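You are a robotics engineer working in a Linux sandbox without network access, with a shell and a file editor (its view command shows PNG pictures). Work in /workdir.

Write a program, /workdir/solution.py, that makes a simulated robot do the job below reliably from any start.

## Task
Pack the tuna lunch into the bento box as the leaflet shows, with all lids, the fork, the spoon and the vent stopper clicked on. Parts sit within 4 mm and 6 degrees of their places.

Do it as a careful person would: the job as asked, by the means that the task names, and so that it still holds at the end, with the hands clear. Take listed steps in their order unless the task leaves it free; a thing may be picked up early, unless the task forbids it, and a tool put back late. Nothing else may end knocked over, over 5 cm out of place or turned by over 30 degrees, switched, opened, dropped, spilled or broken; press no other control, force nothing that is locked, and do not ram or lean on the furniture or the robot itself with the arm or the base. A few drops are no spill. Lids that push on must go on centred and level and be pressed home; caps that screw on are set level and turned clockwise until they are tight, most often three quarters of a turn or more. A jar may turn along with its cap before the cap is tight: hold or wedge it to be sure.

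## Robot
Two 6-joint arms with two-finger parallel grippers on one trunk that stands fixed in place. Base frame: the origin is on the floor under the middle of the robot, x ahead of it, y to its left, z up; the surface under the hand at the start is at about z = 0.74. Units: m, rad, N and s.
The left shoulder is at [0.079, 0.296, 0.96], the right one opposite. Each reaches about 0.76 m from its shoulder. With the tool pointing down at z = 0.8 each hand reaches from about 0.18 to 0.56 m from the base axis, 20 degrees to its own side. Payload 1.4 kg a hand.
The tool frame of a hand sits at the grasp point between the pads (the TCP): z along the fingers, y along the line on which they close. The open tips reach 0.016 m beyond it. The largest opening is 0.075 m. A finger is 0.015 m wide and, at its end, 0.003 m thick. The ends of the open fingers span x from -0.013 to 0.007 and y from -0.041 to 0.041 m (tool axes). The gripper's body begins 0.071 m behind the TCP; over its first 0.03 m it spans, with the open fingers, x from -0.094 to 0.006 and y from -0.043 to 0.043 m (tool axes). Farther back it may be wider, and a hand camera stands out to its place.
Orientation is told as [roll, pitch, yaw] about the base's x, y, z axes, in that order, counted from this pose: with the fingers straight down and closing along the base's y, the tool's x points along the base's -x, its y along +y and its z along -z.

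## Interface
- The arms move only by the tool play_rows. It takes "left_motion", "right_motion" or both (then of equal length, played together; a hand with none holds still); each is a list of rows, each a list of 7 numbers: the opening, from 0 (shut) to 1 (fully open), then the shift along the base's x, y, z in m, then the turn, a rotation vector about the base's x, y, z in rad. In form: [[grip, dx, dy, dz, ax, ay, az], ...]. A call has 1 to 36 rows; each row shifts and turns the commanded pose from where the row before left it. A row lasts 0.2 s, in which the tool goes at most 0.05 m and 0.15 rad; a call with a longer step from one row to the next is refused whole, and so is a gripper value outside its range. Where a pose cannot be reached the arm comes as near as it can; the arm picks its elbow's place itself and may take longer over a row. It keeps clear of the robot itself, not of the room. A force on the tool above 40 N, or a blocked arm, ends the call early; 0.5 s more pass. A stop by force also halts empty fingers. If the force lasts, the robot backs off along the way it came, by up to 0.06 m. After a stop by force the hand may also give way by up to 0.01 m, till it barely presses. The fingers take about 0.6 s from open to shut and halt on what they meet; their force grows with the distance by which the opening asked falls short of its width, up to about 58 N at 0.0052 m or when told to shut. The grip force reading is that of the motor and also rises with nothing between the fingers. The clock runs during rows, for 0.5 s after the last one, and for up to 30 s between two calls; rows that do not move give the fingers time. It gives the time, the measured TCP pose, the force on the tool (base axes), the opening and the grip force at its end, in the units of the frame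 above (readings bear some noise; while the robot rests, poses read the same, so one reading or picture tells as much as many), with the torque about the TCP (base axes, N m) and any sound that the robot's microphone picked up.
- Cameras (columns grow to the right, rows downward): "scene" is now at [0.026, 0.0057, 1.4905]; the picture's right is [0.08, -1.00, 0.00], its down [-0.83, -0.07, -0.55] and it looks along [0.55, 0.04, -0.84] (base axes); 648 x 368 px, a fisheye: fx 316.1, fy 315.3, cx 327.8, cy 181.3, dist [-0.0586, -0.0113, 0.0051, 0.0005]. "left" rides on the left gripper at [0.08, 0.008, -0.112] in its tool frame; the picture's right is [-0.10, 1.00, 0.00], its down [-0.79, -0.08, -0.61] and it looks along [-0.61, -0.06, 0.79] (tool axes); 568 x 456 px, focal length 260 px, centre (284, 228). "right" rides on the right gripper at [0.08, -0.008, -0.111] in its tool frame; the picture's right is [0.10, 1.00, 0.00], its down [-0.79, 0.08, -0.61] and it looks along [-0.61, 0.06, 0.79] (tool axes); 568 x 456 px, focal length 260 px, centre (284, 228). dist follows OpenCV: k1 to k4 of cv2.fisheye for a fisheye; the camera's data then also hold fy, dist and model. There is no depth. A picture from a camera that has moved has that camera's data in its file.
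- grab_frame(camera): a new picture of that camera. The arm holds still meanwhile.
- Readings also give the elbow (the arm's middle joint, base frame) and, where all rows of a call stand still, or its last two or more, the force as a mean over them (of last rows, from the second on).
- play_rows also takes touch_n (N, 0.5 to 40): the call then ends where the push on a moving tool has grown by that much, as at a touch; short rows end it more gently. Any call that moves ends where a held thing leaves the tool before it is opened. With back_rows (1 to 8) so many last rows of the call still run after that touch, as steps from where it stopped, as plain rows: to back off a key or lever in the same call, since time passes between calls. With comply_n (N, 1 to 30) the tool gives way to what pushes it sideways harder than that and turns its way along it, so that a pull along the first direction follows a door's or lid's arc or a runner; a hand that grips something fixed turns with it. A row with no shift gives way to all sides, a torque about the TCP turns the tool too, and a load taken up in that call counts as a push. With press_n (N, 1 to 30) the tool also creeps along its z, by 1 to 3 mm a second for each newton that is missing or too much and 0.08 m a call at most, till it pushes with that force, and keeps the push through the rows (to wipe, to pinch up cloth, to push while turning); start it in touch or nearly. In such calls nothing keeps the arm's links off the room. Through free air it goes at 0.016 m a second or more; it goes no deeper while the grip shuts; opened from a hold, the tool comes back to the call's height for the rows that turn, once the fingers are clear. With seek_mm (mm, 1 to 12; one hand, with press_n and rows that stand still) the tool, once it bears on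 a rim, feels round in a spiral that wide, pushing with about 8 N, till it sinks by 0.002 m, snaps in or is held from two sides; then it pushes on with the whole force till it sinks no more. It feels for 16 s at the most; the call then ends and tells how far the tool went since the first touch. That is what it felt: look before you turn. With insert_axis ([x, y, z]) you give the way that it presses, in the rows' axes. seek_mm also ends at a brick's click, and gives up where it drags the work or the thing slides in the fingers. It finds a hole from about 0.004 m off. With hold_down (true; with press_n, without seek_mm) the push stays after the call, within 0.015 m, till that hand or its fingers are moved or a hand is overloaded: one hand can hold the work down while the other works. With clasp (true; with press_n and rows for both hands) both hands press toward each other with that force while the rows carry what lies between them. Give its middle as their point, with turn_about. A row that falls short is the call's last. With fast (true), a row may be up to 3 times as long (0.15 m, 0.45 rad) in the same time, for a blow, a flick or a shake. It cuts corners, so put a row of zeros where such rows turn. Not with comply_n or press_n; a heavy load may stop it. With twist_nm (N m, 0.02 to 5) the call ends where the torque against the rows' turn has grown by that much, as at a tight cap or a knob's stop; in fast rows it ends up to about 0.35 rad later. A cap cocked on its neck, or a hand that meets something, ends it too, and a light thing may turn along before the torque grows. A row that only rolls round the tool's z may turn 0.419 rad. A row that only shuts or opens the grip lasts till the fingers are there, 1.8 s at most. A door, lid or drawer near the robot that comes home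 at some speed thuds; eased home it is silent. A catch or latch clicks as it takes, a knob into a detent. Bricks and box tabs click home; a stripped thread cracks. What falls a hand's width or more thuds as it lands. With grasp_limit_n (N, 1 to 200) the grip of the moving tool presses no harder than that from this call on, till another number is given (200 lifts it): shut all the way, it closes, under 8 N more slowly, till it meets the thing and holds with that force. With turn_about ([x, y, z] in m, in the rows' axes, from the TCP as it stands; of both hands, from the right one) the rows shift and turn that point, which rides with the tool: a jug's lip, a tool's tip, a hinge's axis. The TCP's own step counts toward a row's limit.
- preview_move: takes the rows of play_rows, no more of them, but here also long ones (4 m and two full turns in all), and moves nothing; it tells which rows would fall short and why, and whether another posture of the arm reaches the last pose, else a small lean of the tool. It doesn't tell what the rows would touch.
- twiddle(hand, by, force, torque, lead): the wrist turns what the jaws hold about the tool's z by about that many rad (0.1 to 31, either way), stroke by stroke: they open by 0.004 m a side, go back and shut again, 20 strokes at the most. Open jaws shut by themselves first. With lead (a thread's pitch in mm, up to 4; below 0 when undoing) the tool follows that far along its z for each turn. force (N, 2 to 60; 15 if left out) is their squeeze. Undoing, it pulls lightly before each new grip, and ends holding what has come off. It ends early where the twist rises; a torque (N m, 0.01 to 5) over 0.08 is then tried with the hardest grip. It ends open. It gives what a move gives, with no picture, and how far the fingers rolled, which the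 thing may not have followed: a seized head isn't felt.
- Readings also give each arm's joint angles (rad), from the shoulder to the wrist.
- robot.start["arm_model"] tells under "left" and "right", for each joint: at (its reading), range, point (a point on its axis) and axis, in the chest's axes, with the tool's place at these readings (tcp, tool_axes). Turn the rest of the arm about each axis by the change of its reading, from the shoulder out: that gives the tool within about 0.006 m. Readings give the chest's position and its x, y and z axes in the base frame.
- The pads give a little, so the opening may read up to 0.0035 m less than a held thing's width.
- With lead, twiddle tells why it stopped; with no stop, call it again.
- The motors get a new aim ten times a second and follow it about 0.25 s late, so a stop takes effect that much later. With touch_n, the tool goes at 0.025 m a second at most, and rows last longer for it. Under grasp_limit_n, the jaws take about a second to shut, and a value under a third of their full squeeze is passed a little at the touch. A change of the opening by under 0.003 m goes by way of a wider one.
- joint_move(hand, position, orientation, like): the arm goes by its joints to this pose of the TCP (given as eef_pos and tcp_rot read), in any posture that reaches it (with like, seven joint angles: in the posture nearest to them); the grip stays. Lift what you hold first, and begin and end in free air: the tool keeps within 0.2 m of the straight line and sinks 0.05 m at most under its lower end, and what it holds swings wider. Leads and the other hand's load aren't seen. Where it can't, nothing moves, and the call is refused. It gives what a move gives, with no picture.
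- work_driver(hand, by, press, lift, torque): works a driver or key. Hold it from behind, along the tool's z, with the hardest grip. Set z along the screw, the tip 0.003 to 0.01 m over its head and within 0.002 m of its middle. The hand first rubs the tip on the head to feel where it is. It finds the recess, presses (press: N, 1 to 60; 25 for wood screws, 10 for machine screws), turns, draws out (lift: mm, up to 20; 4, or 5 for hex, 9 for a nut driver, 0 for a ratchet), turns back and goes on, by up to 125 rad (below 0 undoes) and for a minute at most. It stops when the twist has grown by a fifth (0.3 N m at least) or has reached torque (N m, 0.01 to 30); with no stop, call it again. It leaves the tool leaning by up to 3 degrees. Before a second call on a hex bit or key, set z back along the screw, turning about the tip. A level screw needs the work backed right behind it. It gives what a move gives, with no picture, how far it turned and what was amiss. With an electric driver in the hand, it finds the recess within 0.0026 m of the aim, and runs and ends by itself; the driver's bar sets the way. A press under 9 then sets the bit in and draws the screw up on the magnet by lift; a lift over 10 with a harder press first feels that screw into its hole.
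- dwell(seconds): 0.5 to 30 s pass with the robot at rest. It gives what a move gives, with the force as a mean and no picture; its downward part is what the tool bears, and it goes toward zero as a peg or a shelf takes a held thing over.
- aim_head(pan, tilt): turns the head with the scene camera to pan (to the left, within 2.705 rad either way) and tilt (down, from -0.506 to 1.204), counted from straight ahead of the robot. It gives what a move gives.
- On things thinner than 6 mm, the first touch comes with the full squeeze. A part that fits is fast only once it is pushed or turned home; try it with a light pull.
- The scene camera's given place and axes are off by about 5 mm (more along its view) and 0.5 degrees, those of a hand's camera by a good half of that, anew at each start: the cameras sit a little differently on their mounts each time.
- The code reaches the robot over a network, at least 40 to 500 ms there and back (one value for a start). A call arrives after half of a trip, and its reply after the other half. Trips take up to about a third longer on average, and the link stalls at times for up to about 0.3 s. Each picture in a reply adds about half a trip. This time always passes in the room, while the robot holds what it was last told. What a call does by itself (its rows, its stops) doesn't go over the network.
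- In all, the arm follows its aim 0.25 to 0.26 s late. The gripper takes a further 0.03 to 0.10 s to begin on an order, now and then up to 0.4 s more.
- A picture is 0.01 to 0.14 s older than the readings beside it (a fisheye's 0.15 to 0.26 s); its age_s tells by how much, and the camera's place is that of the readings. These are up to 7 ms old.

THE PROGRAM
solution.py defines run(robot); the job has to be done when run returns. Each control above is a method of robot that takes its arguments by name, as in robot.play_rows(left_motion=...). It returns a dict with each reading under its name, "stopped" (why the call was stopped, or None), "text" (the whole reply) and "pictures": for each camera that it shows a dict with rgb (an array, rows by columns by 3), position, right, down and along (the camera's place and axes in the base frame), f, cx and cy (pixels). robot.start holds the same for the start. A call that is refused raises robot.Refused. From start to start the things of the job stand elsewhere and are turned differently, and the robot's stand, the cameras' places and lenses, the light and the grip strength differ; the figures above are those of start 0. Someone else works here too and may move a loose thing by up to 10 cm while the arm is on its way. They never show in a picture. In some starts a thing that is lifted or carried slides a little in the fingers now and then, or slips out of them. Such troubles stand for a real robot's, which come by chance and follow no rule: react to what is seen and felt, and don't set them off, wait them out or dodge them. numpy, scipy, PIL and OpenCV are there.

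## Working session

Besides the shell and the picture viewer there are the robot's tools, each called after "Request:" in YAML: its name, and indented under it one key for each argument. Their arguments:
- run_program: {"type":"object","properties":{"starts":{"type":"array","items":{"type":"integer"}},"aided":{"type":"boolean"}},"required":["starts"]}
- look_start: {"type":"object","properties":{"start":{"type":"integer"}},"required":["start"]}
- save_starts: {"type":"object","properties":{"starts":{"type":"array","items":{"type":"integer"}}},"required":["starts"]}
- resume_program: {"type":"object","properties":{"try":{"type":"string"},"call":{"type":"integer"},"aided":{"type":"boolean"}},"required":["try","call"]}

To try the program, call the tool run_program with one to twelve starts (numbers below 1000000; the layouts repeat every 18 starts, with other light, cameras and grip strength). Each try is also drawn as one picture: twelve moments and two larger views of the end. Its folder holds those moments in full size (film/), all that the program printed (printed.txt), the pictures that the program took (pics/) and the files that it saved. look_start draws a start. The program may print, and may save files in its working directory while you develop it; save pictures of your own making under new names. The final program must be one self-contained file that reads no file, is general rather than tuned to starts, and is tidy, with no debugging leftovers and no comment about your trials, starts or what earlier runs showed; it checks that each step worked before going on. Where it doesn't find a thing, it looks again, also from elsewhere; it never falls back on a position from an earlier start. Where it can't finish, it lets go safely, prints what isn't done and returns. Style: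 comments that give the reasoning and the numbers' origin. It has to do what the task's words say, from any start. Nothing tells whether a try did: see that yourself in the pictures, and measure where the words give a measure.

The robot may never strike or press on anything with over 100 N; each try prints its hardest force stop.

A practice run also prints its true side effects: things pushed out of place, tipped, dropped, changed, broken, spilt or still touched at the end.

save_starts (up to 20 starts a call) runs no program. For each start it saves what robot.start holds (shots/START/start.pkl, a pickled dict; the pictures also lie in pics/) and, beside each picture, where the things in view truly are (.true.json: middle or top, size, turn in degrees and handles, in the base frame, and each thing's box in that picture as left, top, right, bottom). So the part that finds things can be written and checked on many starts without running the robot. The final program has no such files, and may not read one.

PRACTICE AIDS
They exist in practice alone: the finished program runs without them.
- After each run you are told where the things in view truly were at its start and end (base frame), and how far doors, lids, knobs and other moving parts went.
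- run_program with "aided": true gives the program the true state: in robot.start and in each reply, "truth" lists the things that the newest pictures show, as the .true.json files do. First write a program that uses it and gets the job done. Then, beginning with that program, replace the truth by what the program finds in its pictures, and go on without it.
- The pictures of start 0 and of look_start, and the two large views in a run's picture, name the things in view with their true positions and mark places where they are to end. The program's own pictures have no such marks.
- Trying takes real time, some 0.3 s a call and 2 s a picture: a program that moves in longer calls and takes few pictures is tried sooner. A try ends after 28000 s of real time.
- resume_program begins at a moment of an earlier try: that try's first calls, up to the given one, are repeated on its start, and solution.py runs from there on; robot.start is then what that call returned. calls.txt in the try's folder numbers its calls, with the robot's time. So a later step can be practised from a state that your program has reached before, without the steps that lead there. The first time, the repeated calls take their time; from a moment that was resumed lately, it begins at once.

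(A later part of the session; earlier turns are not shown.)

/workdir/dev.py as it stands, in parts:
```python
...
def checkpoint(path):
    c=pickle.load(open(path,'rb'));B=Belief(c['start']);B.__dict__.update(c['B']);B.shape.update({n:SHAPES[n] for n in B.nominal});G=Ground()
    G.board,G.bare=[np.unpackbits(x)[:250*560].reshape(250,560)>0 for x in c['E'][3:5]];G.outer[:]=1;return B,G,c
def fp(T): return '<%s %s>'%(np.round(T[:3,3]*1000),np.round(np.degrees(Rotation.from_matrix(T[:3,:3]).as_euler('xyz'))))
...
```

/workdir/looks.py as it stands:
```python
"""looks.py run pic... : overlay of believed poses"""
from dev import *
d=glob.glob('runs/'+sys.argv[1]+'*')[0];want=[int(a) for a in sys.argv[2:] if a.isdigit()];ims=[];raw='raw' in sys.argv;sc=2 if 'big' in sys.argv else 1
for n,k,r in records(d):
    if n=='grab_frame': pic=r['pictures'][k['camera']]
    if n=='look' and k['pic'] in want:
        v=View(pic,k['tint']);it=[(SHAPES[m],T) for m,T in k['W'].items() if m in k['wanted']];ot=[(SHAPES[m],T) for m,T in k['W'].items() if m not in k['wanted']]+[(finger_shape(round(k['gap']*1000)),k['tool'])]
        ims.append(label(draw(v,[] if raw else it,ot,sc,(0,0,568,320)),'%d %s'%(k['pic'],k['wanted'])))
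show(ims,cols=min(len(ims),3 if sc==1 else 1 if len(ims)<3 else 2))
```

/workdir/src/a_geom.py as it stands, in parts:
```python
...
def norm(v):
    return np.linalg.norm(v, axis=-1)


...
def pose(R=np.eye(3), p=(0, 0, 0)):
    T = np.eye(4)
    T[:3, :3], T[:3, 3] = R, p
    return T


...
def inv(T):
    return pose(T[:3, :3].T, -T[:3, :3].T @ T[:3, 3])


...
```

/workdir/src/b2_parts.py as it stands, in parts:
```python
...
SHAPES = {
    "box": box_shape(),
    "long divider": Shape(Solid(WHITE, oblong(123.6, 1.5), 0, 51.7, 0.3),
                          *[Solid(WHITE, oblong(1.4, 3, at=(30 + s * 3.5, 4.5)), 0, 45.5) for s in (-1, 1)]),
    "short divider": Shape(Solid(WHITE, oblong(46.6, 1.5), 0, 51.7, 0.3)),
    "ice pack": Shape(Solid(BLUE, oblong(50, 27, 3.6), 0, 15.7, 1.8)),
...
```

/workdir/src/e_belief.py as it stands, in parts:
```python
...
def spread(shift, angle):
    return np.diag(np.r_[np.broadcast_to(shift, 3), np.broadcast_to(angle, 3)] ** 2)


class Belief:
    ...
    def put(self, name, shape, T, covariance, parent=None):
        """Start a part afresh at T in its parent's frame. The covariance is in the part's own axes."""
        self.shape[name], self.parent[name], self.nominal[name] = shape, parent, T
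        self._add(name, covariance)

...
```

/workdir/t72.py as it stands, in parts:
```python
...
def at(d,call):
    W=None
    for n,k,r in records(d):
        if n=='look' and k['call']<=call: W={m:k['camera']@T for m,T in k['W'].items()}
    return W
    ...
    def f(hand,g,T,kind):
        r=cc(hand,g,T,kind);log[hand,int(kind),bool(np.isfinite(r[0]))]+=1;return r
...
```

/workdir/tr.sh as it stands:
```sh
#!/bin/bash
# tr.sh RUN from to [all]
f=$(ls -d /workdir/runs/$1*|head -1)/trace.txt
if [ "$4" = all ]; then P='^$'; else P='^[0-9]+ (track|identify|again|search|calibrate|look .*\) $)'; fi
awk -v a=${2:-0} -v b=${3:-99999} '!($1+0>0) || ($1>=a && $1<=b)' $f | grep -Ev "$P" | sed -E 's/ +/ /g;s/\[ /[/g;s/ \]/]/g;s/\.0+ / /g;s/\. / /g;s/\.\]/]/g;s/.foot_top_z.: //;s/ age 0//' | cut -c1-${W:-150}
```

```bash
cd /workdir && cat src/i_eyes.py; cat t72.py
```

```text
# ---------------------------------------------------------------- keeping track of the parts

# Parts that look alike from afar, and those whose two ends differ only in details.
LOOKALIKES = {a: b for pair in [("spoon", "fork"), *[(p, p + " lid") for p in POTS]] for a, b in (pair, pair[::-1])}
TWO_ENDED = ("box", "lid", "long divider", "spoon", "fork")
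# The edges of a spoon fit a fork's thin tines fairly well, and those of a pot fit a lid, but not the reverse.
HEAD_START = {"fork": 6, **{p + " lid": 4 for p in POTS}}
# The plainest things are sought first and then blanked out, so that the harder ones can't be mistaken for them.
SEARCH_ORDER = ["box", "lid", "ice pack", "tub lid", "crackers", *[p + " lid" for p in POTS], *POTS,
                "spoon", "fork", "long divider", "tub", "short divider", "stopper"]


def leeway(name, shift, tilt, yaw):
    """A covariance in the part's own axes. A round part's turn about its axis can't be seen, so it is held."""
    return spread(shift, [*np.broadcast_to(tilt, 2), 1e-3 if turns_of(name) == ROUND else yaw])


def print_share(view, name, T):
    """How much of the middle of a pack's top face is pale print, or None if that face isn't toward the camera."""
    shape = SHAPES[name]
    points = apply(T, [shape.high * [x, y, 1] for x in np.linspace(-0.55, 0.55, 25) for y in np.linspace(-0.25, 0.25, 9)])
    if unit(-T[:3, 3]) @ T[:3, 2] > 0.3:
        saturation = sample(view.hsv[..., 1], view.project(points)[None])
        return np.mean(saturation < np.percentile(saturation, 95) - 0.25)


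def filling_sign(view, name, T, hiders):
    """1 if the end of a pot or its lid that faces the camera looks as it should, -1 if not, 0 if that can't be told.

    Chopped filling is grainy (0.0066 and up, against 0.0032 at most for plastic); mayonnaise is paler than its pot.
    """
    facing = unit(-T[:3, 3]) @ T[:3, 2]
    level = 0 if facing < 0 else 0.036 if name in POTS else SHAPES[name].high[2]
    disc = [(x, y, level) for x, y in itertools.product(np.linspace(-0.012, 0.012, 15), repeat=2) if np.hypot(x, y) <= 0.012]
    points = apply(T, disc)
    pixels = view.project(points)[None]
    if abs(facing) < 0.4 or not view.holds(pixels).all() or np.isfinite(cast(hiders, 0 * points, unit(points), norm(points))[0]).any():
        return 0
    if name.startswith("mayonnaise"):
        filled = np.clip((0.465 - np.median(sample(view.hsv[..., 1], pixels))) / 0.05, -1, 1)
    else:
        light = np.ascontiguousarray(view.hsv[..., 2])
        grain = np.median(np.abs(sample(light - cv2.medianBlur(light, 5), pixels))) / sample(light, pixels).mean()
        filled = np.clip((grain - 0.0048) / 0.0015, -1, 1)
    return filled if name in POTS and facing > 0 else -filled


Glimpse = collections.namedtuple("Glimpse", "view camera hiders")
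Option = collections.namedtuple("Option", "merit score kind pose covariance told")


class Eyes:
    """Finds parts from afar by their silhouettes, and measures them closely by their edges."""

    GOOD = 0.3  # share of a shape's edges that a right fit finds: 0.4 to 0.75; wrong ones stay near 0.2

    def __init__(self, robot, belief, arms):
        self.robot, self.belief, self.arms, self.ground = robot, belief, arms, Ground()
        self.tints = {camera: colour_cast(picture) for camera, picture in robot.start["pictures"].items()}
        self.sure, self.fallen, self.wrong, self.views = set(), set(), collections.defaultdict(list), {}
        self.glimpses, self.last_seen, self.seen, self.unclicked, self.ribs = {}, {}, set(), set(), 0.0
        for hand in HANDS:
            # The fingers in the first picture show how the camera sits on its mount.
            belief.shape[hand] = finger_shape(round(arms[hand].gap / MM, 1))
            self.views[hand] = View(robot.start["pictures"][hand], self.tints[hand])
            fit = Fit(self.views[hand], belief.shape[hand], *belief.covariance((hand, "camera"), hand))
            if fit.score > self.GOOD:
                belief.observe((hand, "camera"), hand, fit.T, fit.information * 0.1)

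    def picture(self, camera):
        view = View(self.robot.grab_frame(camera=camera)["pictures"][camera], self.tints[camera])
        if camera == "scene":
            self.belief.head = view.given
        else:
            self.belief.note_reading(camera, view.given @ inv(self.belief.mount[camera]))
            self.belief.note_posture(camera)
        return view

    def _search(self, view, camera, *without, fine=False):
        search = Search(view, self.belief.pose((camera, "camera")), fine)
        for name in set(self.belief.parent) - set(without):
            search.erase(SHAPES[name], self.belief.pose(name))
        return search

    def search(self, camera, wanted=None):
        """Take a picture and seek all parts whose place isn't known; a `wanted` one before those that it resembles."""
        view = self.picture(camera)
        search = self._search(view, camera)
        self.ground.update(view, search.camera)

        def allowed(place):
            return (name in ("box", "lid") or not self.ground.at(self.ground.sheet, place)) and all(
                norm((place - other)[:2]) > 0.025 for other in self.wrong[name])

        for k, name in enumerate(sorted(SEARCH_ORDER, key=lambda name: (name not in ("box", "lid"), name != wanted))):
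            if k == 2 and camera == "scene":  # by now the large white lid is blanked out
                self.ground.sheet = search.on_sheet(self.ground.points)
            if name not in self.belief.parent:
                ways = [np.eye(4)] + [stance(name, np.pi / 2, np.pi / 2)] * (name in self.fallen and name in DIVIDERS)
                score, T = search.find(name, allowed, TABLE + (0.014 if name in CUTLERY else 0.005), ways)
                trace("search", camera, name, score, T)
                if score > 0.25:
                    search.erase(SHAPES[name], T)
                    self.start(name, T)

    def search_box(self):
        """Seek the box anew in the head camera's picture, near where it was; by its lid, once that is on."""
        view, belief = self.picture("scene"), self.belief
        name = "lid" if belief.parent.get("lid") == "box" else "box"
        before = belief.pose(name)
        search = Search(view, belief.pose(("scene", "camera")))
        score, T = search.find(name, lambda place: norm(place - before[:3, 3]) < 0.17, before[2, 3])
        trace("search_box", score, T, before)
        if score > 0.1:
            T = T @ flat(yaw=np.pi * (abs(wrap(yaw_of(T) - yaw_of(before))) > np.pi / 2))
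            self.start("box", T @ inv(before) @ belief.pose("box"))

    def start(self, name, T):
        """Begin with a rough guess of a part's pose."""
        self.glimpses.pop(name, None)
        if name == "box":  # it stands flat on the table, which is what levels the whole estimate
            self.belief.put(name, SHAPES[name], flat(*T[:2, 3], TABLE, yaw_of(T)), leeway(name, [0.008, 0.008, 5e-4], 0.002, 0.04))
        elif name in DIVIDERS:
            self.belief.put(name, SHAPES[name], T, spread([0.01, 0.01, 0.005], [0.05, 0.02, 0.05]))
        else:  # it may lie on a board's edge, leaning by 20 degrees or so
            tilt = 0.04 if name in ("lid", *CUTLERY) else 0.17
            self.belief.put(name, SHAPES[name], T, leeway(name, [0.01, 0.01, 0.007], tilt, 0.1))

    def lose(self, name, wrong=False):
        if wrong:
            self.wrong[name].append(self.belief.pose(name)[:3, 3])
        elif name in self.belief.parent:
            self.last_seen[name] = np.r_[self.belief.pose(name)[:2, 3], TABLE]
        self.belief.forget(name)
        self.sure.discard(name)

    def look(self, hand, *wanted, also=(), margin=8):
        """Take a picture with a hand's camera and measure what it shows. True if all wanted parts are seen.

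        `margin` is the lead over its rivals that a part's first fit needs in order to be believed.
        """
        view, belief, seen = self.picture(hand), self.belief, set()
        self.seen = seen
        camera = inv(belief.pose((hand, "camera")))
        spare = []
        for name in set(belief.parent) - {"box", "stopper", *wanted, *self.fallen}:
            points = apply(camera @ belief.pose(name), SHAPES[name].corners)
            if name not in self.sure and view.holds(view.project(points)).all() and norm(points.mean(0)) < 0.3:
                spare.append((norm(points.mean(0)), name))
        names = ["box"] * ("box" not in wanted and "box" in self.sure and "lid" not in wanted)
        for name in [*names, *also, *wanted, *[name for _, name in sorted(spare)[:2]]]:
            if name in self.sure:
                seen |= {name} if self._track(view, hand, name, name in wanted) else set()
            elif name in belief.parent and self._identify(view, hand, name, name in wanted, margin if name in wanted else 15):
                seen.add(name)
        self.ground.update(view, belief.pose((hand, "camera")))
        trace_look(self, view, hand, wanted, seen)
        return seen >= set(wanted)

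    def _hiders(self, hand, *without, tool=None):
        """The grippers and all other parts, in the frame of a hand's camera; with `tool`, from that pose."""
        belief = self.belief
        camera = inv(belief.pose((hand, "camera")))
        there = camera if tool is None else camera @ belief.pose(hand) @ inv(tool)
        things = [(SHAPES[n], (camera if belief.parent[n] == hand else there) @ belief.pose(n))
                  for n in belief.parent if n not in without]
        for other, arm in self.arms.items():
            if other == hand or arm.held:
                T = (camera if other == hand else there) @ belief.pose(other)
                things += [(finger_shape(round(arm.gap / MM)), T)] + [(BODY, T)] * (other != hand)
        return things

    def camera_at(self, hand, tool):
        return tool @ inv(self.belief.pose(hand)) @ self.belief.pose((hand, "camera"))

    def shown(self, hand, tool, name):
        """The length of a part's edges that the hand's camera would see from a pose."""
        seen = inv(self.camera_at(hand, tool)) @ self.belief.pose(name)
        return visible_edges(self.views[hand], SHAPES[name], seen, self._hiders(hand, name, tool=tool))["weight"].sum() * 3 * MM

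    def in_sight(self, hand, tool, points):
        """Which of these points the hand's camera would see from a pose, and from near enough."""
        seen = apply(inv(self.camera_at(hand, tool)), points)
        shown = (seen[:, 2] > 0.05) & (norm(seen) < 0.42) & self.views[hand].holds(self.views[hand].project(seen), 25)
        rays = seen[shown]
        shown[shown] = np.isinf(cast(self._hiders(hand, tool=tool), 0 * rays, unit(rays), norm(rays))[0])
        return shown

    def _take(self, hand, name, fit):
        # Neighbouring edge points share their errors, and the model itself is good to 0.3 mm only.
        error = np.linalg.inv(fit.information * 0.15 + np.eye(6) * 1e-3) + spread(0.3 * MM, 0.002)
        if turns_of(name) == ROUND:
            error[3:, 3:] += np.outer(fit.T[:3, 2], fit.T[:3, 2]) * 10
        self.belief.observe((hand, "camera"), name, fit.T, np.linalg.inv(error))

    def _track(self, view, hand, name, wanted):
        """Measure a part that is known already. If it has shifted, blame the part and not the arm."""
        belief, hiders = self.belief, self._hiders(hand, name)
        T, covariance = belief.covariance((hand, "camera"), name)
        fit = Fit(view, SHAPES[name], T, covariance + spread(0.5 * MM, 0.002), hiders)
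        trace("track", name, fit.score, fit.length, getattr(fit, "surprise", 0))
        if fit.length < (0.01 if wanted else 0.15):
            return False
        held = belief.parent[name] in HANDS
        # Half hidden in the box's shade, a held part would be fitted to the wrong edges.
        half_hidden = held and name not in DIVIDERS and apply(belief.pose(name), SHAPES[name].corners)[:, 2].min() < TABLE + 0.05
        if (fit.score < self.GOOD + 0.08 or fit.surprise > 3.5) and not half_hidden:
            starts = [T]
            slack = (leeway(name, 0.005, 0.12, 0.06) if held else
                     leeway(name, [0.006, 0.006, 0], 0, 0.05) if name == "box" else leeway(name, 0.005, 0.05, 0.1))
            if held and fit.score < self.GOOD + 0.08:
                # It may have slid down between the pads by 2 cm, or swung about them.
                camera = inv(belief.pose((hand, "camera")))
                tool = camera @ belief.pose(belief.parent[name])
                starts += [shifted(T, camera[:3, 2] * -by) for by in (0.009, 0.018)]
                starts += [twist(np.r_[0, 0, 0, tool[:3, 1] * by], apply(tool, PAD)) @ T for by in (-0.3, 0.3)]
            axes = np.kron(np.eye(2), T[:3, :3])
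            start, other = max(((S, Fit(view, SHAPES[name], S, covariance + axes @ slack @ axes.T, hiders)) for S in starts),
                               key=lambda o: o[1].merit - 2 * (o[0] is not T))
            trace("again", name, other.score, other.length, start is not T)
            if other.score > max(fit.score + 0.06 * (fit.surprise < 3.5) - 0.02, self.GOOD):
                belief.loosen(name, slack * (1 if start is T else 9))
                fit = other
        if name == "long divider" and belief.parent[name] != "box" and fit.score > self.GOOD:
            # Only its ribs tell its ends apart, and they don't show from every side.
            other = Fit(view, SHAPES[name], fit.T @ flat(yaw=np.pi), spread(1.5 * MM, 0.01), hiders)
            trace("ends", fit.merit, other.merit)
            self.ribs = min(self.ribs + fit.merit - other.merit, 40)  # the evidence of all views so far
            if self.ribs < -8:
                parent, fit, self.ribs = belief.parent[name], other, -self.ribs
                T = inv(belief.pose(parent)) @ belief.pose(name) @ flat(yaw=np.pi)
                belief.put(name, SHAPES[name], T, spread(2 * MM, 0.02), parent)
        if fit.score > self.GOOD:
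            self._take(hand, name, fit)
        return fit.score > self.GOOD

    def _judge(self, kind, T, covariance, glimpses):
        """Fit a guess to one picture after another. The covariance is in the base's axes."""
        merit, scores, told = 0.0, [], kind not in POTS
        for view, camera, hiders in glimpses:
            axes = np.kron(np.eye(2), camera[:3, :3].T)
            fit = Fit(view, SHAPES[kind], inv(camera) @ T, axes @ covariance @ axes.T, hiders)
            scores.append(fit.score)
            merit += max(fit.merit, 0) + HEAD_START.get(kind, 0)
            if fit.score > self.GOOD:
                T = camera @ fit.T
                covariance = np.linalg.inv(np.linalg.inv(covariance) + 0.1 * axes.T @ fit.information @ axes) + spread(MM, 0.01)
                share = print_share(view, kind, fit.T) if kind in ("ice pack", "crackers") else None
                merit += 0 if share is None else 150 * (min(share, 0.2) - 0.08)
                sign = filling_sign(view, kind, fit.T, hiders) if kind.removesuffix(" lid") in POTS else 0
                merit, told = merit + 14 * sign, told or sign > 0.5
        merit += 2 * (np.abs(np.sin(2 * tilt_of(T))) < 0.4)  # things mostly come to rest on a face
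        merit -= 3 * (T[2, 2] < -0.5 and kind not in self.fallen and kind != "stopper")  # and are laid out upright
        merit += 15 * (T[2, 2] < -0.5 and kind in self.unclicked)  # what wouldn't click in its seat may be upside down
        if abs(T[2, 2]) < 0.65 and kind not in self.fallen and kind not in STUBBY:
            merit, scores = 0.0, [0.0]  # a flat thing doesn't stand on edge
        return Option(merit, scores[0], kind, T, covariance, told)

    def _identify(self, view, hand, name, wanted, margin):
        """Close looks at a new part: which of two lookalikes is it, which way up and which way round?"""
        belief, shape, guess = self.belief, SHAPES[name], self.belief.pose(name)
        search = self._search(view, hand, name, LOOKALIKES.get(name), fine=name == "stopper")
        glimpses, earlier = self.glimpses.pop(name, ([], []))
        glimpses = [Glimpse(view, search.camera, self._hiders(hand, name)), *glimpses[:2]]
        axes = np.kron(np.eye(2), search.camera[:3, :3])
        covariance = axes @ belief.covariance((hand, "camera"), name)[1] @ axes.T
        place, level = apply(guess, shape.middle * [0, 0, 1]), max(apply(guess, shape.corners)[:, 2].min(), TABLE)
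        options = [self._judge(o.kind, o.pose, o.covariance + spread(2 * MM, 0.03), glimpses) for o in earlier]
        for kind in {name, LOOKALIKES.get(name, name)} - self.sure:
            for k in range(1 + (name in TWO_ENDED)):
                T = flat(*place[:2], level, yaw_of(guess) + k * np.pi)
                T = search.match(SHAPES[kind], T, 22)[1] if shape.radius < 0.07 else T
                options.append(self._judge(kind, T, covariance, glimpses))
        if wanted and name != "box" and (name in self.fallen or name == "stopper" or max(o.score for o in options) < 0.45):
            # In the box it may lie on top of other things, so its distance is in doubt.
            raised = "box" in belief.parent and SHAPES["box"].distance(apply(inv(belief.pose("box")), [[*place[:2], TABLE]])) < 0.03
            ray = np.r_[unit(place - search.camera[:3, 3]), 0, 0, 0]
            covariance = spread(3 * MM, 0.12) + np.outer(ray, ray) * (0.015 if raised else 0.008) ** 2
            for T in search.tumbled(name, place, TABLE + np.array([0.005, 0.035, 0.065][:3 if raised else 1])):
                options += [self._judge(name, B, covariance, glimpses) for B in flips(name, T)]
        best = max(options, key=lambda o: o.merit)
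        if best.kind in TWO_ENDED:  # the other way round gets its try from the best fit so far
            options.append(self._judge(best.kind, best.pose @ flat(yaw=np.pi), best.covariance + spread(2 * MM, 0.02), glimpses))
        elif best.kind in POTS and not best.told:
            options.append(self._judge(best.kind, flipped(best.kind, best.pose, 0), best.covariance + spread(MM, 0.02), glimpses))
        options.sort(key=lambda o: -o.merit)
        options = [o for k, o in enumerate(options) if not any(
            o.kind == p.kind and alike(o.kind, o.pose, p.pose, 0.5) for p in options[:k])]
        trace("identify", name, [(o.kind[-4:], round(tilt_of(o.pose) / DEG), round(o.score, 2), round(o.merit, 1)) for o in options[:5]])
        best, lead = options[0], options[0].merit - max([o.merit for o in options[1:]], default=-99)
        if best.score < self.GOOD + 0.08 or lead * best.told < margin * min(shape.radius / 0.025, 1):
            if wanted:
                self.glimpses = {name: (glimpses, options[:4])}
            return False
        if best.kind != name:
            if best.kind in belief.parent:
                self.start(name, belief.pose(best.kind))
            else:
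                self.lose(name)
        self.start(best.kind, best.pose)
        self.sure.add(best.kind)
        self.ribs = 0.0 if best.kind == "long divider" else self.ribs
        fit = Fit(view, SHAPES[best.kind], inv(search.camera) @ best.pose, axes.T @ best.covariance @ axes, glimpses[0].hiders)
        if fit.score > self.GOOD:
            self._take(hand, best.kind, fit)
        self.rest_on_ground(best.kind)
        return best.kind == name

    def rest_on_ground(self, name):
        """A part that seems to stand or lie about level on the table or a board does so exactly."""
        shape, T = SHAPES[name], self.belief.pose(name)
        middle, tilt = apply(T, shape.middle), np.round(tilt_of(T) / (np.pi / 2)) * np.pi / 2
        if name in ("box", *CUTLERY, *DIVIDERS) or abs(tilt_of(T) - tilt) > 0.5 * DEG + 0.002 / shape.radius:
            return
        T = twist(np.r_[0, 0, 0, unit(np.cross(UP, T[:3, 2])) * (tilt - tilt_of(T))], middle) @ T
        foot = apply(T, shape.corners)[:, 2].min()
        level = TABLE + 0.01 * (foot > TABLE + 0.005)
        known = abs(foot - level) < 0.003 and abs(self.ground.height(middle) - level) < 0.005
        information = np.diag([0, 0, known / 1e-3, 100, 100, 0]) ** 2
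        information[3:, 3:] -= 1e4 * np.sin(tilt) ** 2 * np.outer(T[:3, 2], T[:3, 2])  # on its side it may have rolled
        self.belief.observe(None, name, shifted(T, UP * (level - foot)), information)
from dev import *
def at(d,call):
    W=None
    for n,k,r in records(d):
        if n=='look' and k['call']<=call: W={m:k['camera']@T for m,T in k['W'].items()}
    return W
if __name__=='__main__':
    d,call,name=sys.argv[1],int(sys.argv[2]),sys.argv[3]
    ck=max((int(f.split('_')[-1][:-4]),f) for f in glob.glob(d+'/ck_*') if int(f.split('_')[-1][:-4])<=call)[1]
    B,G,c=checkpoint(ck);W=at(d,call)
    for m,T in W.items():
        B.put(m,SHAPES[m],T,spread(.001,.01))
    print(fp(B.pose(name)),fp(B.pose(SEATS[name].base)))
    R=Route(B,G,name);log=collections.Counter();cc=R._collision_cost
    def f(hand,g,T,kind):
        r=cc(hand,g,T,kind);log[hand,int(kind),bool(np.isfinite(r[0]))]+=1;return r
    R._collision_cost=f;t=time.time();L=R.find();print(time.time()-t,dict(log))
    for l in L or []: print(l.hand,l.kind,fp(l.pose),fp(l.pose@l.grasp@pose(FINGERS_DOWN)))
    show(groundmap(B,G),'v/b.png')
```

```bash
cd /workdir && export OMP_NUM_THREADS=1 OPENBLAS_NUM_THREADS=1; python t72.py runs/019_start36 448 "mayonnaise pot"; grep -n "truth mayonnaise pot \|look.*mayonnaise pot" runs/019_start36/trace.txt | head -5 | cut -c1-250; cat src/d2_search.py | sed -n 120,215p; cat dev.py
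```

```text
<[211. -14. 750.] [-0. -0.  0.]> <[284. 276. 740.] [-0.  0.  3.]>
2.7820162773132324 {('left', 1, False): 206, ('left', 0, True): 30, ('right', 0, True): 24, ('right', 1, False): 32, ('right', 0, False): 8}
680:450 look right pic 123 (mayonnaise pot) 
684:452 look right pic 124 (mayonnaise pot) 
694:456 look right pic 126 (mayonnaise pot) 
699:458 look right pic 127 (mayonnaise pot) 
702:460 look right pic 128 (mayonnaise pot) 
        best = []
        for score, T in sorted(found, key=lambda t: -t[0]):
            known = sum(norm((T - other)[:2, 3]) < shape.radius for other in best)
            if score > 0.1 and len(best) < 8 and known < 2 and allowed(T[:3, 3]) and self._plausible(name, T):
                best.append(T)
        return max((self.polish(shape, T, [UP], (6, 2)) for T in best), key=lambda t: t[0], default=(0.0, None))

    def tumbled(self, name, place, levels):
        """The five poses that best explain the silhouette of a part that lies any way up near a place."""
        shape, turns, found = SHAPES[name], max(turns_of(name), 2), []
        pixel = self.view.project(apply(inv(self.camera), place))
        ways = [stance(name, tilt * DEG, k * np.pi / 6) for tilt in (30, 60, 90) for k in range(max(12 // turns, 1))]
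        for level, way in itertools.product(levels, [stance(name), *ways]):
            x, y, _ = on_plane(self.view, self.camera, [pixel], level + apply(way, shape.middle)[2])[0]
            found += [self.match(shape, flat(x, y, level, yaw * np.pi / 12) @ way, 24)
                      for yaw in range(24 // turns if way[2, 2] == 1 else 24)]
        best = []
        for _, T in sorted(found, key=lambda t: -t[0]):
            if len(best) < 5 and not any(alike(name, B, other, 0.6) for other in best for B in flips(name, T)):
                best.append(T)
        return [self.polish(shape, T, np.eye(3), (10, 5, 2))[1] for T in best]

    def _plausible(self, name, T):
        """Within reach, and not a drawing: the leaflet has neither wood nor box near it."""
        pixel = self.view.project(apply(inv(self.camera), T[:3, 3])) * self.scale
        (u, v), half = np.int32(pixel) + self.PAD, int(8 + 500 * SHAPES[name].radius)
        wood = self._map(WOOD)[max(v - half, 0):v + half, max(u - half, 0):u + half].mean()
        return within_reach(T[:3, 3]) and (wood > 0.15 or T[0, 3] < 0.55)

    def on_sheet(self, points):
        """Which points the head sees on the leaflet: a white patch, drawings and all, that is larger than the parts."""
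        white = cv2.morphologyEx(np.uint8(self._map(WHITE) > 0.85), cv2.MORPH_CLOSE, square(15))
        white = cv2.dilate(cv2.erode(white, square(41)), square(45))
        return (sample(white, self.view.project(apply(inv(self.camera), points)) + self.PAD) > 0) & (points[..., 0] > 0.55)


def within_reach(point, margin=0.0):
    x, y = point[0], point[1]
    return min(x - 0.15, y - WALL - 0.05, 0.74 - np.hypot(x - 0.079, abs(y) - 0.296)) > -margin


class Ground:
    """A map of the table top: where a board (10 mm thick) lies on it, where it is bare, and where the leaflet is."""

    CELL, CORNER, SIZE = 0.003, np.array([0.1, -0.8]), (250, 560)

    def __init__(self):
        self.board, self.bare, self.sheet, self.inner, self.outer = np.zeros((5, *self.SIZE), bool)
        cells = np.moveaxis(np.indices(self.SIZE), 0, -1)
        self.points = np.dstack([cells * self.CELL + self.CORNER, np.full(self.SIZE, TABLE + 0.007)])

    def update(self, view, camera):
        seen = apply(inv(camera), self.points)
        pixels = view.project(seen)
        wood = cv2.erode(view.likeness(WOOD) * (view.hsv[..., 1] < 0.62), square(3))
        shown = view.holds(pixels) & (seen[..., 2] > 0.03) & (sample(wood, pixels) > 0.35)
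        shown &= norm(seen) < (2.0 if view.fisheye else 0.28)
        self.board[shown] = sample(view.likeness(BAMBOO), pixels)[shown] > 0.5
        if view.fisheye:
            # A hand's own shadow can fool its camera, so it only sharpens the outlines that the head has seen.
            patches = cv2.findContours(cv2.medianBlur(np.uint8(self.board), 5), cv2.RETR_EXTERNAL, cv2.CHAIN_APPROX_SIMPLE)[0]
            patches = [patch for patch in patches if cv2.contourArea(patch) * self.CELL ** 2 > 0.005]
            inner, outer = np.zeros((2, *self.SIZE), np.uint8)
            for patch in patches:
                cv2.fillConvexPoly(inner, cv2.convexHull(patch), 1)
                cv2.fillConvexPoly(outer, np.int32(cv2.boxPoints(cv2.minAreaRect(patch))), 1)
            self.inner, self.outer = cv2.erode(inner, square(13)) > 0, cv2.dilate(outer, square(11)) > 0
            # The rack's stands are of the board's own wood; they show only by their sharp shading.
            light = np.log(cv2.GaussianBlur(view.hsv[..., 2], (0, 0), 0.8) + 0.02)
            self.bare = shown & (sample(cv2.morphologyEx(light, cv2.MORPH_GRADIENT, square(3)), pixels) < 0.2)
        self.board = self.board & self.outer | self.inner

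    def at(self, layer, points):
        cells = np.clip(np.round((points[..., :2] - self.CORNER) / self.CELL).astype(int), 0, np.array(self.SIZE) - 1)
        return layer[cells[..., 0], cells[..., 1]]

    def height(self, points):
        return TABLE + 0.01 * self.at(self.board, points)

    def _outline(self, shape, T):
        cells = (apply(T, shape.corners)[:, 1::-1] - self.CORNER[::-1]) / self.CELL
        return cv2.convexHull(np.int32(np.round(cells)))

    def free_spots(self, things, lifted=None):
        """For each cell, the radius of the bare and level patch around it. The place of a `lifted` thing counts as bare."""
        bare, board = np.uint8(self.bare), np.uint8(self.board)
        if lifted:
            cv2.fillConvexPoly(bare, self._outline(*lifted), 1)
            cv2.polylines(bare, [self._outline(*lifted)], True, 1, 7)
            cv2.fillConvexPoly(board, self._outline(*lifted), int(lifted[1][2, 3] > TABLE + 0.005))
        for shape, T in things:
            cv2.fillConvexPoly(bare, self._outline(shape, T), 0)
        bare[cv2.morphologyEx(cv2.medianBlur(board, 7), cv2.MORPH_GRADIENT, square(3)) > 0] = 0
        return cv2.distanceTransform(bare, cv2.DIST_L2, 5) * self.CELL
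import glob,pickle,time,sys
def source(pat='[a-y]*.py'): return ''.join(open(f).read() for f in sorted(glob.glob('/workdir/src/'+pat)))
exec(compile(source(),'src','exec'))
from ld import records
np.set_printoptions(linewidth=200,suppress=True,precision=2)
def draw(view,items,others=(),scale=2,crop=None):
    im=cv2.resize(np.clip(view.image,0,255).astype(np.uint8),None,fx=scale,fy=scale,interpolation=cv2.INTER_CUBIC)
    for i,(m,T) in enumerate(items):
        e=visible_edges(view,m,T,[*others,*items[:i],*items[i+1:]])
        for u,c in zip(e['pixel'],e['contrast']): cv2.circle(im,tuple(np.round(((u+.5)*scale-.5)*16).astype(int)),12,(255,0,255) if c else (255,255,0),-1,cv2.LINE_AA,4)
    if crop is not None: crop=[int(max(c,0)*scale) for c in crop];im=im[crop[1]:crop[3],crop[0]:crop[2]]
    return im
def around(view,m,T,others=(),size=300,more=()):
    uv=view.project(apply(T,m.corners));lo,hi=np.maximum(uv.min(0),0),np.minimum(uv.max(0),[view.width,view.height]);c=(lo+hi)/2;w=max((hi-lo).max()/2+8,20)
    sc=int(np.clip(np.ceil(size/2/w),1,8));im=draw(view,[(m,T),*more],others,sc,(*(c-w),*(c+w)))
    if im.size==0: return np.zeros((size,size,3),np.uint8)
    f=size/max(im.shape[:2]);return cv2.resize(im,None,fx=f,fy=f,interpolation=cv2.INTER_AREA)
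def label(im,t): im=np.ascontiguousarray(im);cv2.putText(im,str(t),(2,12),0,0.45,(0,0,0),3);cv2.putText(im,str(t),(2,12),0,0.45,(255,255,255),1);return im
def show(ims,out='/workdir/v/a.png',cols=1):
    if not isinstance(ims,list): ims=[ims]
    h=max(i.shape[0] for i in ims);w=max(i.shape[1] for i in ims);W=np.zeros((h*((len(ims)+cols-1)//cols),w*cols,3),np.uint8)
    for k,i in enumerate(ims): W[k//cols*h:k//cols*h+i.shape[0],k%cols*w:k%cols*w+i.shape[1]]=i
    cv2.imwrite(out,W[...,::-1])
def optimise(mk,par,V,free,its=3,sig=(0.002,0.02),prior=1.0,zero_mean=False):
    """V: [view,T,others,(cov about the guess T0)]"""
    par=dict(par)
    for it in range(its):
        M=mk(par);Ms=[]
        for k in free:
            for d in (0.01,-0.01):
                m=mk({**par,k:par[k]+d})
                if len(m.edges)==len(M.edges): break
            Ms.append((m,d))
        A=np.eye(len(free))/prior**2;b=np.zeros(len(free));sc=[];rs=[]
        for e in V:
            v=e[0];cov=e[3] if len(e)>3 else spread(*sig);F=Fit(v,M,e[1],cov,e[2],tries=6)
            if F.score==0: continue
            T=F.T;S=F.edges;S['point']=edge_points(M,T,S['index'])['point'];S['pixel']=v.project(S['point']);J=edge_jacobian(v,S,apply(T,M.middle))
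            x=difference(T@flat(*M.middle),e[1]@flat(*M.middle))
            if len(e)<4: e[1]=T;x*=0
            K=np.stack([((v.project(edge_points(m,T,S['index'])['point'])-S['pixel'])*S['normal']).sum(1)/d for m,d in Ms],1);w=F.w*0.3;r=F.residual
            H=(J.T*w)@J+np.linalg.inv(cov);C=(J.T*w)@K
            A+=(K.T*w)@K-C.T@np.linalg.solve(H,C);b+=(K.T*w)@r-C.T@np.linalg.solve(H,(J.T*w)@r-np.linalg.solve(cov,x));sc.append(F.score);rs.append(np.sqrt((w*r*r).sum()/w.sum()))
        x=np.linalg.solve(A,b)
        for k,d in zip(free,x): par[k]+=d*1.3
    print('n %d score %.3f rms %.3f'%(len(sc),np.mean(sc),np.mean(rs)),{k:round(float(par[k]),2) for k in free})
    return par
NAME={'bento box':'box','tuna salad tub':'tub','salad tub lid':'tub lid','cracker pack':'crackers','bento lid':'lid','lunch fork':'fork','lunch spoon':'spoon','vent stopper':'stopper'}
def truths(L): return {NAME.get(t['name'],t['name']):t for t in L}
def tpose(t):
    T=flat(*t['centre'][:2],t['centre'][2]-t['size'][2]/2,t['yaw']*DEG)
    return T@flat(0,-.003) if t['name']=='long divider' else T
def trace(*a): pass
SHOW=np.array([1e3,1e3,1e3,57.3,57.3,57.3]);trace_truth=trace_move=trace_reply=trace_look=trace_checkpoint=trace
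def checkpoint(path):
    c=pickle.load(open(path,'rb'));B=Belief(c['start']);B.__dict__.update(c['B']);B.shape.update({n:SHAPES[n] for n in B.nominal});G=Ground()
    G.board,G.bare=[np.unpackbits(x)[:250*560].reshape(250,560)>0 for x in c['E'][3:5]];G.outer[:]=1;return B,G,c
def fp(T): return '<%s %s>'%(np.round(T[:3,3]*1000),np.round(np.degrees(Rotation.from_matrix(T[:3,:3]).as_euler('xyz'))))
def groundmap(B,G):
    im=np.dstack([G.bare*120+G.board*100,G.bare*120+G.board*60,G.bare*120]).astype(np.uint8)
    for n in B.parent:
        cells=(apply(B.pose(n),SHAPES[n].corners)[:,1::-1]-G.CORNER[::-1])/G.CELL;cv2.polylines(im,[cv2.convexHull(np.int32(cells))],True,(0,255,0))
    return cv2.resize(im[::-1,::-1],None,fx=2,fy=2,interpolation=cv2.INTER_NEAREST)
class _Fake:
    class Refused(Exception): pass
    def __init__(s,start): s.start=start;s.next=None
    def grab_frame(s,camera): return dict(pictures={camera:s.next})
def fakejob(path):
    c=pickle.load(open(path,'rb'));r=_Fake(c['start']);job=Job(r);B=job.belief;B.__dict__.update(c['B']);B.shape.update({n:SHAPES[n] for n in B.nominal})
    for h,a in c['A'].items(): job.arms[h].__dict__.update(a)
    e=job.eyes;e.tints,e.sure,w,b,b2=c['E'][:5];e.ground.board,e.ground.bare=[np.unpackbits(x)[:250*560].reshape(250,560)>0 for x in(b,b2)];job.done=c['done'];return job
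def pictures(d):
    out={};i=0
    for n,k,r in records(d):
        if n=='start': pass
        if n=='grab_frame': last=(k['camera'],r['pictures'][k['camera']])
        if n=='look': out[k['pic']]=(*last,k)
    return out
def _fm(a):
    if isinstance(a,np.ndarray) and a.shape==(4,4): return fp(a)
    if isinstance(a,(float,np.floating)): return '%.2f'%a
    if isinstance(a,(list,tuple)): return '('+' '.join(map(_fm,a))+')'
    return str(a)
def verbose(*only):
    global trace
    trace=lambda *a: print(*map(_fm,a)) if not only or a[0] in only else None
```

```bash
cd /workdir && export OMP_NUM_THREADS=1 OPENBLAS_NUM_THREADS=1; cat > t84.py <<'E'
from t72 import *
d,call,name=sys.argv[1],int(sys.argv[2]),sys.argv[3]
ck=max((int(f.split('_')[-1][:-4]),f) for f in glob.glob(d+'/ck_*') if int(f.split('_')[-1][:-4])<=call)[1]
B,G,c=checkpoint(ck);W=at(d,call)
for m,T in W.items():
    B.put(m,SHAPES[m],T,spread(.001,.01))
for n in B.parent: print(n,fp(B.pose(n)),fp(inv(B.pose('box'))@B.pose(n)) if norm((B.pose(n)-B.pose('box'))[:2,3])<.17 else '',n in c['E'][1])
E
python t84.py runs/019_start36 448 "mayonnaise pot"; W=170 ./tr.sh 019_start36 0 185 | cut -c1-170 | grep -v "^[0-9]* look" | head -90
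```

```text
box <[284. 276. 740.] [-0.  0.  3.]> <[0. 0. 0.] [0. 0. 0.]> True
ice pack <[235. 309. 743.] [   0.   -1. -177.]> <[-47.  36.   3.] [  0.  -1. 180.]> True
onion pot lid <[335.  89. 740.] [-0. -0.  6.]>  True
onion pot <[492. 162. 740.] [ 0.  0. -6.]>  True
spoon <[420. 420. 752.] [ 1. -1. -0.]>  True
fork <[264. 419. 755.] [2. 1. 0.]> <[-12. 144.  14.] [ 2.  0. -3.]> True
long divider <[285. 264. 744.] [-0.  0.  3.]> <[  0. -12.   4.] [-0. -0.  0.]> True
short divider <[313. 314. 746.] [ -0.  -0. -86.]> <[31. 37.  6.] [ -0.  -0. -89.]> True
mayonnaise pot lid <[ 348. -106.  750.] [-0. -0. -0.]>  True
mayonnaise pot <[211. -14. 750.] [-0. -0.  0.]>  True
celery pot <[463.  50. 742.] [-18.  -1.  -2.]>  True
tub <[233. 310. 761.] [   1.    0. -177.]> <[-49.  37.  21.] [  1.   0. 180.]> True
tub lid <[233. 310. 786.] [-1. -0.  3.]> <[-49.  38.  46.] [-1. -0. -0.]> True
lid <[301. 664. 745.] [ 0.  0. 96.]>  False
crackers <[ 533. -239.  745.] [ 0.  0. 43.]>  False
celery pot lid <[ 251. -153.  745.] [0. 0. 6.]>  False
stopper <[520. 597. 745.] [-0.  0. -8.]>  False
0 DROP {'fork', 'mayonnaise pot lid', 'onion pot lid'}
0 ===== long divider sim 0 real 1 cpu 1
22 ends 97.541 80.203
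22 route long divider ((left 0 0 [415 468 788] 35 0) (left 1 0 [345 266 788] 8 0.000))
24 ends 38.928 46.190
29 at grasp [0 -0 -0.3 -0 -0.1 -0.1]
30 gap long divider 0.002 <[60.1 -0 43.6] [-180 -0.1 179.9]>
30 route long divider ((left 1 0 [345 267 788] 8 0.000))
32 watcher <[281.9 158 931.2] [179.4 60.4 -92.6]>
33 ends 65.107 35.283
34 ends 15.381 21.326
34 aimed [1.5 0 79.6 -0.2 0.6 0]
36 ends 61.875 35.511
37 ends 16.371 20.718
37 aimed [1.3 -0 73.3 -0.1 -1.4 -0]
41 creep [0.1 -0.6 60.5 -0.1 0.2 0]
43 probe 57.991 [0.8 -0.1 53.4 -0.1 -0.4 0.1] [2.6 0.4 3.3]
44 ends 68.632 37.385
44 watched [0.1 -0.1 55.2 -0.1 0.9 0.1]
46 ends 72.009 40.450
47 ends 19.871 24.658
47 aimed [0.6 0.4 60.6 0.2 -0.5 0.4]
49 creep [0.3 -0.3 61.5 -0.1 0.2 0.1]
52 probe 57.991 [1.5 -0.1 52.6 -0.1 -0 0.1] [2.5 0.3 3.7]
53 ends 65.315 35.511
53 watched [0.8 -0 54.6 -0.1 1.2 0.1]
55 ends 59.032 34.017
56 ends 16.323 19.370
56 aimed [0.8 0.5 77.3 0 -0.2 0.4]
56 TROUBLE long divider it has slid in the fingers
56 route long divider ((left 1 3 [346 266 784] 8 0.000))
59 watcher <[282.3 157.9 933.8] [179.8 60.1 -91.7]>
60 ends 59.061 31.655
61 ends 16.337 19.336
61 aimed [0.7 1.4 78.1 0.3 0 -0.2]
63 ends 60.624 32.424
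64 ends 22.939 25.903
64 aimed [0.9 0.5 75.1 0 -0.1 -0.1]
67 creep [0.3 -0.4 60.5 -0 -0.1 0.1]
69 probe 58.048 [1.2 -0.5 53 -0 0.1 0.1] [2.4 -0.1 3.3]
70 ends 63.043 31.818
70 watched [0.6 -0.4 54.5 -0 1.3 0.1]
72 ends 69.292 36.887
73 ends 23.316 25.921
73 aimed [0.5 -0.5 59.9 -0 0.4 0.2]
75 creep [0 -0.4 61.4 0 -0.3 0]
77 probe 58.048 [1.8 -1.1 52.8 0.1 -0.5 0.2] [0.8 0.9 5.8]
78 ends 61.416 30.801
78 watched [1 -1 55.5 0.1 1 0.1]
80 ends 58.796 32.929
81 ends 17.626 18.055
81 aimed [1 -0.9 76.5 0 -0.3 0.2]
83 ends 58.260 30.174
84 ends 22.414 23.093
84 aimed [1.2 -1 75.3 -0 -0.4 0.1]
88 creep [0.4 -0.1 61 -0.1 0.1 -0.2]
90 probe 58.048 [1.4 -0.6 53.6 -0 -0.1 -0.2] [3.3 1 3.7]
91 ends 63.101 31.560
91 watched [0.7 -0.5 54.9 -0 1.2 -0.2]
93 ends 70.074 37.780
94 ends 22.716 24.003
94 aimed [0.8 -0.1 60.6 0.1 -0.1 0]
96 creep [0.4 0.7 61 0.1 -0.1 0.2]
98 probe 58.048 [1.5 0.4 54 -0 -0.2 0.3] [1.9 -0.7 3.4]
99 ends 63.355 31.729
99 watched [0.8 0.5 55.8 -0 0.8 0.3]
101 ends 67.616 35.868
102 ends 22.680 23.226
102 aimed [0.8 -0.3 58.8 0.4 0.4 -0.2]
102 TROUBLE long divider it has slid in the fingers
102 route long divider ((left 1 8 [345 266 785] 8 0.000))
105 watcher <[282.7 156.1 931.3] [179.9 59.9 -92.1]>
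106 ends 61.266 33.500
107 ends 22.264 22.592
107 aimed [1.3 -0.5 79.8 -0.1 -0.4 0]
109 ends 61.232 34.423
110 ends 18.262 19.757
110 aimed [1.4 -0.5 75.3 -0.1 -0.4 0.1]
113 creep [-0 -0.4 59.6 -0.1 0.3 -0]
115 probe 58.044 [1.8 -0.4 53.5 -0.1 -0.3 -0] [3.9 0.5 2.8]
116 ends 63.929 33.753
116 watched [0.9 -0.4 54.8 -0.1 1.1 -0]
118 ends 70.922 38.965
119 ends 22.485 22.774
119 aimed [1.2 -0.3 60 0.2 -0.2 0.2]
121 creep [0.7 -0.5 60.7 0 -0.1 0.2]
123 probe 58.044 [2.3 -0.1 52.8 -0.3 -0.4 0.1] [2 -0.9 4.7]
124 ends 64.915 32.114
124 watched [1.4 -0 55 -0.3 1 0.1]
126 ends 59.382 31.804
```

```bash
cd /workdir && export OMP_NUM_THREADS=1 OPENBLAS_NUM_THREADS=1; cat moves.py t77.py; python moves.py "bento box" 019_start36 2>&1 | head -20;  python moves.py box 019_start70 2>&1 | head -30
```

```text
"""moves.py RUN: truth changes of things not in hand"""
from dev import *
for d in sorted(sum([glob.glob('runs/'+a+'*') for a in sys.argv[2:]],[])):
    last={};c=0;out=[]
    for n,k,r in records(d):
        if n in('move','look'): continue
        c+=n!='start'
        for m,t in truths(r.get('truth') or []).items():
            p=np.r_[np.array(t['centre'])*1000,t.get('yaw',0)]
            if m==sys.argv[1] and (m not in last or np.abs(p-last[m]).max()>2.5): out.append('%d:%s'%(c,np.int32(p)));last[m]=p
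    print(d[5:],' '.join(out[:14]).replace('  ',' '))
"""t77.py RUN name from to: truth of the part relative to its base at each picture, beside the belief"""
from dev import *
d=glob.glob('runs/'+sys.argv[1]+'*')[0];name=sys.argv[2];a,b=map(int,sys.argv[3:5]);S=SEATS[name];tr={}
for n,k,r in records(d):
    if n=='look':
        if a<=k['call']<=b and name in k['W']:
            W=k['W'];o=difference(inv(W[S.base]@S.pose)@W[name],np.eye(4))[:3]*1000;s=''
            if name in tr and S.base in tr:
                t,u=tr[name],tr[S.base];P=flat(*u['centre'],0);R=(k['camera']@W[S.base]@S.pose)[:3,:3]
                mid=apply(S.pose,SHAPES[name].middle)-SHAPES[S.base].middle;Rb=flat(yaw=yaw_of(k['camera']@W[S.base]))[:3,:3]
                s='truth %s tilt %s dyaw %d'%(np.round(R.T@(np.array(t['centre'])-u['centre']-Rb@mid)*1000,1),t['tilt'],(t['yaw']-u['yaw']+45)%90-45)
            print(k['call'],k['pic'],k['hand'][0],'belief',np.round(o,1),s,'' if set(k['wanted'])<=k['seen'] else 'MISS')
        continue
    if n=='move': continue
    for t in r.get('truth') or []: tr[NAME.get(t['name'],t['name'])]=t
019_start36 
019_start70 0:[371 226 771 -92] 68:[448 114 838 -2] 72:[215 607 958 78] 79:[389 135 884 -12] 81:[445 178 878 37] 83:[213 609 960 78] 90:[386 133 882 -13] 92:[446 178 878 37] 94:[454 108 847 -2] 98:[218 609 960 78] 105:[384 137 895 -13] 107:[447 178 894 37] 109:[213 610 961 78] 116:[386 135 896 -12]
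```

```bash
cd /workdir && export OMP_NUM_THREADS=1 OPENBLAS_NUM_THREADS=1; python moves.py box 019_start36 019_start56 019_start59 019_start6 019_start71 019_start73 2>&1 | cut -c1-300; W=170 ./tr.sh 019_start70 50 82 | head -50
```

```text
019_start36 0:[296 273 771  3] 815:[296 276 771  4]
019_start56 0:[532 106 771 -86] 181:[535 106 771 -87] 918:[539 102 771 -83]
019_start59 0:[413 155 771  3]
019_start62 0:[439 55 771 173] 274:[442 54 771 173] 820:[443 51 771 173]
019_start63 0:[475 168 771 -95] 103:[479 166 771 -94] 115:[482 165 771 -94]
019_start64 0:[344 44 771 -76] 491:[346 47 771 -76] 501:[351 53 771 -74]
019_start66 0:[332 220 771 89]
019_start68 0:[ 368 141 771 -176]
019_start69 0:[382 43 771 90]
019_start71 0:[425 150 771 -90]
019_start73 0:[505 183 771 -98] 229:[508 184 771 -98] 350:[504 186 771 -98] 353:[ 511 187 771 -100] 354:[ 520 189 771 -102]
0 DROP {'tub lid', 'mayonnaise pot lid', 'onion pot', 'tub'}
0 ===== long divider sim 0 real 1 cpu 1
50 down 18.916 [0.5 0.5 18.5 0.1 -0 0] [-300 -800 1100]
51 down 6.542 [-0.3 1.1 7.6 0.1 -0 0.1] [2.6 -1.4 1.4]
52 down -1 [0.1 1.5 0.8 0.2 -0.1 0.2] [0.3 -0.2 2.5]
57 seated long divider False True True [-0.2 -0.3 0.6 -1.1 0.1 0.3]
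57 truth long divider [-0.7 -9 30] yaw 0 {'tilt': 0, [0.744, 0.796]} box (0.371 0.226 0.771) -92.000
57 ===== short divider sim 117 real 189 cpu 19
60 look left pic 20 (short divider) MISSING
60 route short divider ((left 0 0 [457 273 789] 35 0) (left 1 0 [406 198 788] 8 0.000))
66 at grasp [0.8 -0 0.2 0.1 0.3 0.1]
67 gap short divider 0.003 <[-0.1 -0.6 44.2] [179.7 -0.1 0.1]>
67 route short divider ((left 1 0 [406 198 788] 8 0.000))
69 watcher <[355.6 101.7 922] [179.6 59.6 -114.9]>
70 look right pic 22 (short divider box) MISSING
71 look left pic 23 (short divider box) MISSING
75 look right pic 24 (box) MISSING
77 look right pic 25 (box) MISSING
80 look left pic 26 (box) MISSING
82 look left pic 27 (box) MISSING
```

```bash
cd /workdir && export OMP_NUM_THREADS=1 OPENBLAS_NUM_THREADS=1; cat t73.py; python t73.py 019_start70 52 72; sed -n 58,72p runs/019_start70/calls.txt | cut -c1-200; python looks.py 019_start70 19 20 21 22 23 2>&1 | tail -3
```

```text
from dev import *
d=glob.glob('runs/'+sys.argv[1])[0];a,b=int(sys.argv[2]),int(sys.argv[3]);c=0
for n,k,r in records(d):
    if n=='start': K={h:Kinematics(r,h) for h in HANDS}
    if n in('move','look','start'): continue
    c+=1
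    if a<=c<=b and n in('play_rows','joint_move'):
        h='left' if 'left_motion' in k or k.get('hand')=='left' else 'right';T=tool_reading(r,h);q,room=K[h].angles(T)
        print(c,n[:4],h[0],len(k.get(h+'_motion',[])),fp(T@pose(FINGERS_DOWN)),'q',np.int32(np.degrees(q)),'room %.2f'%room,'F',np.int32(r[h+'_contact_force']),(r['stopped'] or '')[:22])
52 play l 3 <[359. 261. 786.] [ -0.  -2. -90.]> q [-14  23 109  46  -1  75] room 0.74 F [0 0 2] 
53 play l 2 <[359. 261. 786.] [ -0.  -2. -90.]> q [-14  23 109  46  -1  75] room 0.74 F [0 0 0] 
54 play l 2 <[359. 261. 786.] [ -0.  -2. -90.]> q [-14  23 109  46  -1  75] room 0.74 F [0 0 1] 
55 play l 6 <[360. 261. 826.] [ -0.  -2. -90.]> q [-14  18 106  55  -1  75] room 0.74 F [0 0 0] 
58 play r 27 <[ 210. -413. 1002.] [ -0.   0. -40.]> q [-37  -8  93  94   0   2] room 0.12 F [1 0 0] 
59 play l 26 <[465. 273. 851.] [-1.  0. 48.]> q [  1  40  66  72  -1 -46] room 0.50 F [-2  0  0] 
61 play l 26 <[458. 271. 827.] [  1.  -1. -89.]> q [-9 35 79 64 -1 79] room 0.66 F [0 0 0] 
63 play l 3 <[456. 272. 819.] [  0.  -1. -90.]> q [-9 36 80 63 -1 80] room 0.66 F [0 0 1] 
64 play l 3 <[457. 271. 814.] [  0.  -1. -90.]> q [-9 36 80 62 -1 80] room 0.66 F [0 0 0] 
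65 play l 4 <[458. 271. 804.] [  0.  -1. -90.]> q [-9 38 80 60 -1 79] room 0.66 F [0 0 1] 
66 play l 5 <[458. 271. 787.] [  0.  -1. -90.]> q [-9 40 81 57 -1 79] room 0.66 F [0 0 1] 
67 play l 2 <[456. 272. 785.] [  0.  -1. -90.]> q [-9 39 82 56 -1 79] room 0.66 F [1 0 0] 
68 play l 24 <[403. 200. 858.] [-0.  2. -0.]> q [-14  34  74  72   0 -14] room 0.50 F [ 0  0 -1] 
69 play r 24 <[359. 105. 927.] [ -5. -60.  71.]> q [ 50  17 102   0  13 -10] room 1.03 F [-1 -1  0] 
72 play l 27 <[123. 581. 978.] [-1. -1. 79.]> q [78 12 77 89  0 -1] room 0.21 F [ 0  1 -3] 
58 123.9 s play_rows
59 129.9 s play_rows
60 130.0 s grab_frame
61 136.3 s play_rows
62 136.4 s grab_frame
63 137.8 s play_rows
64 139.0 s play_rows
65 140.4 s play_rows
66 142.0 s play_rows
67 143.2 s play_rows
68 148.9 s play_rows
69 154.7 s play_rows
70 154.8 s grab_frame
71 155.4 s grab_frame
72 162.4 s play_rows
```

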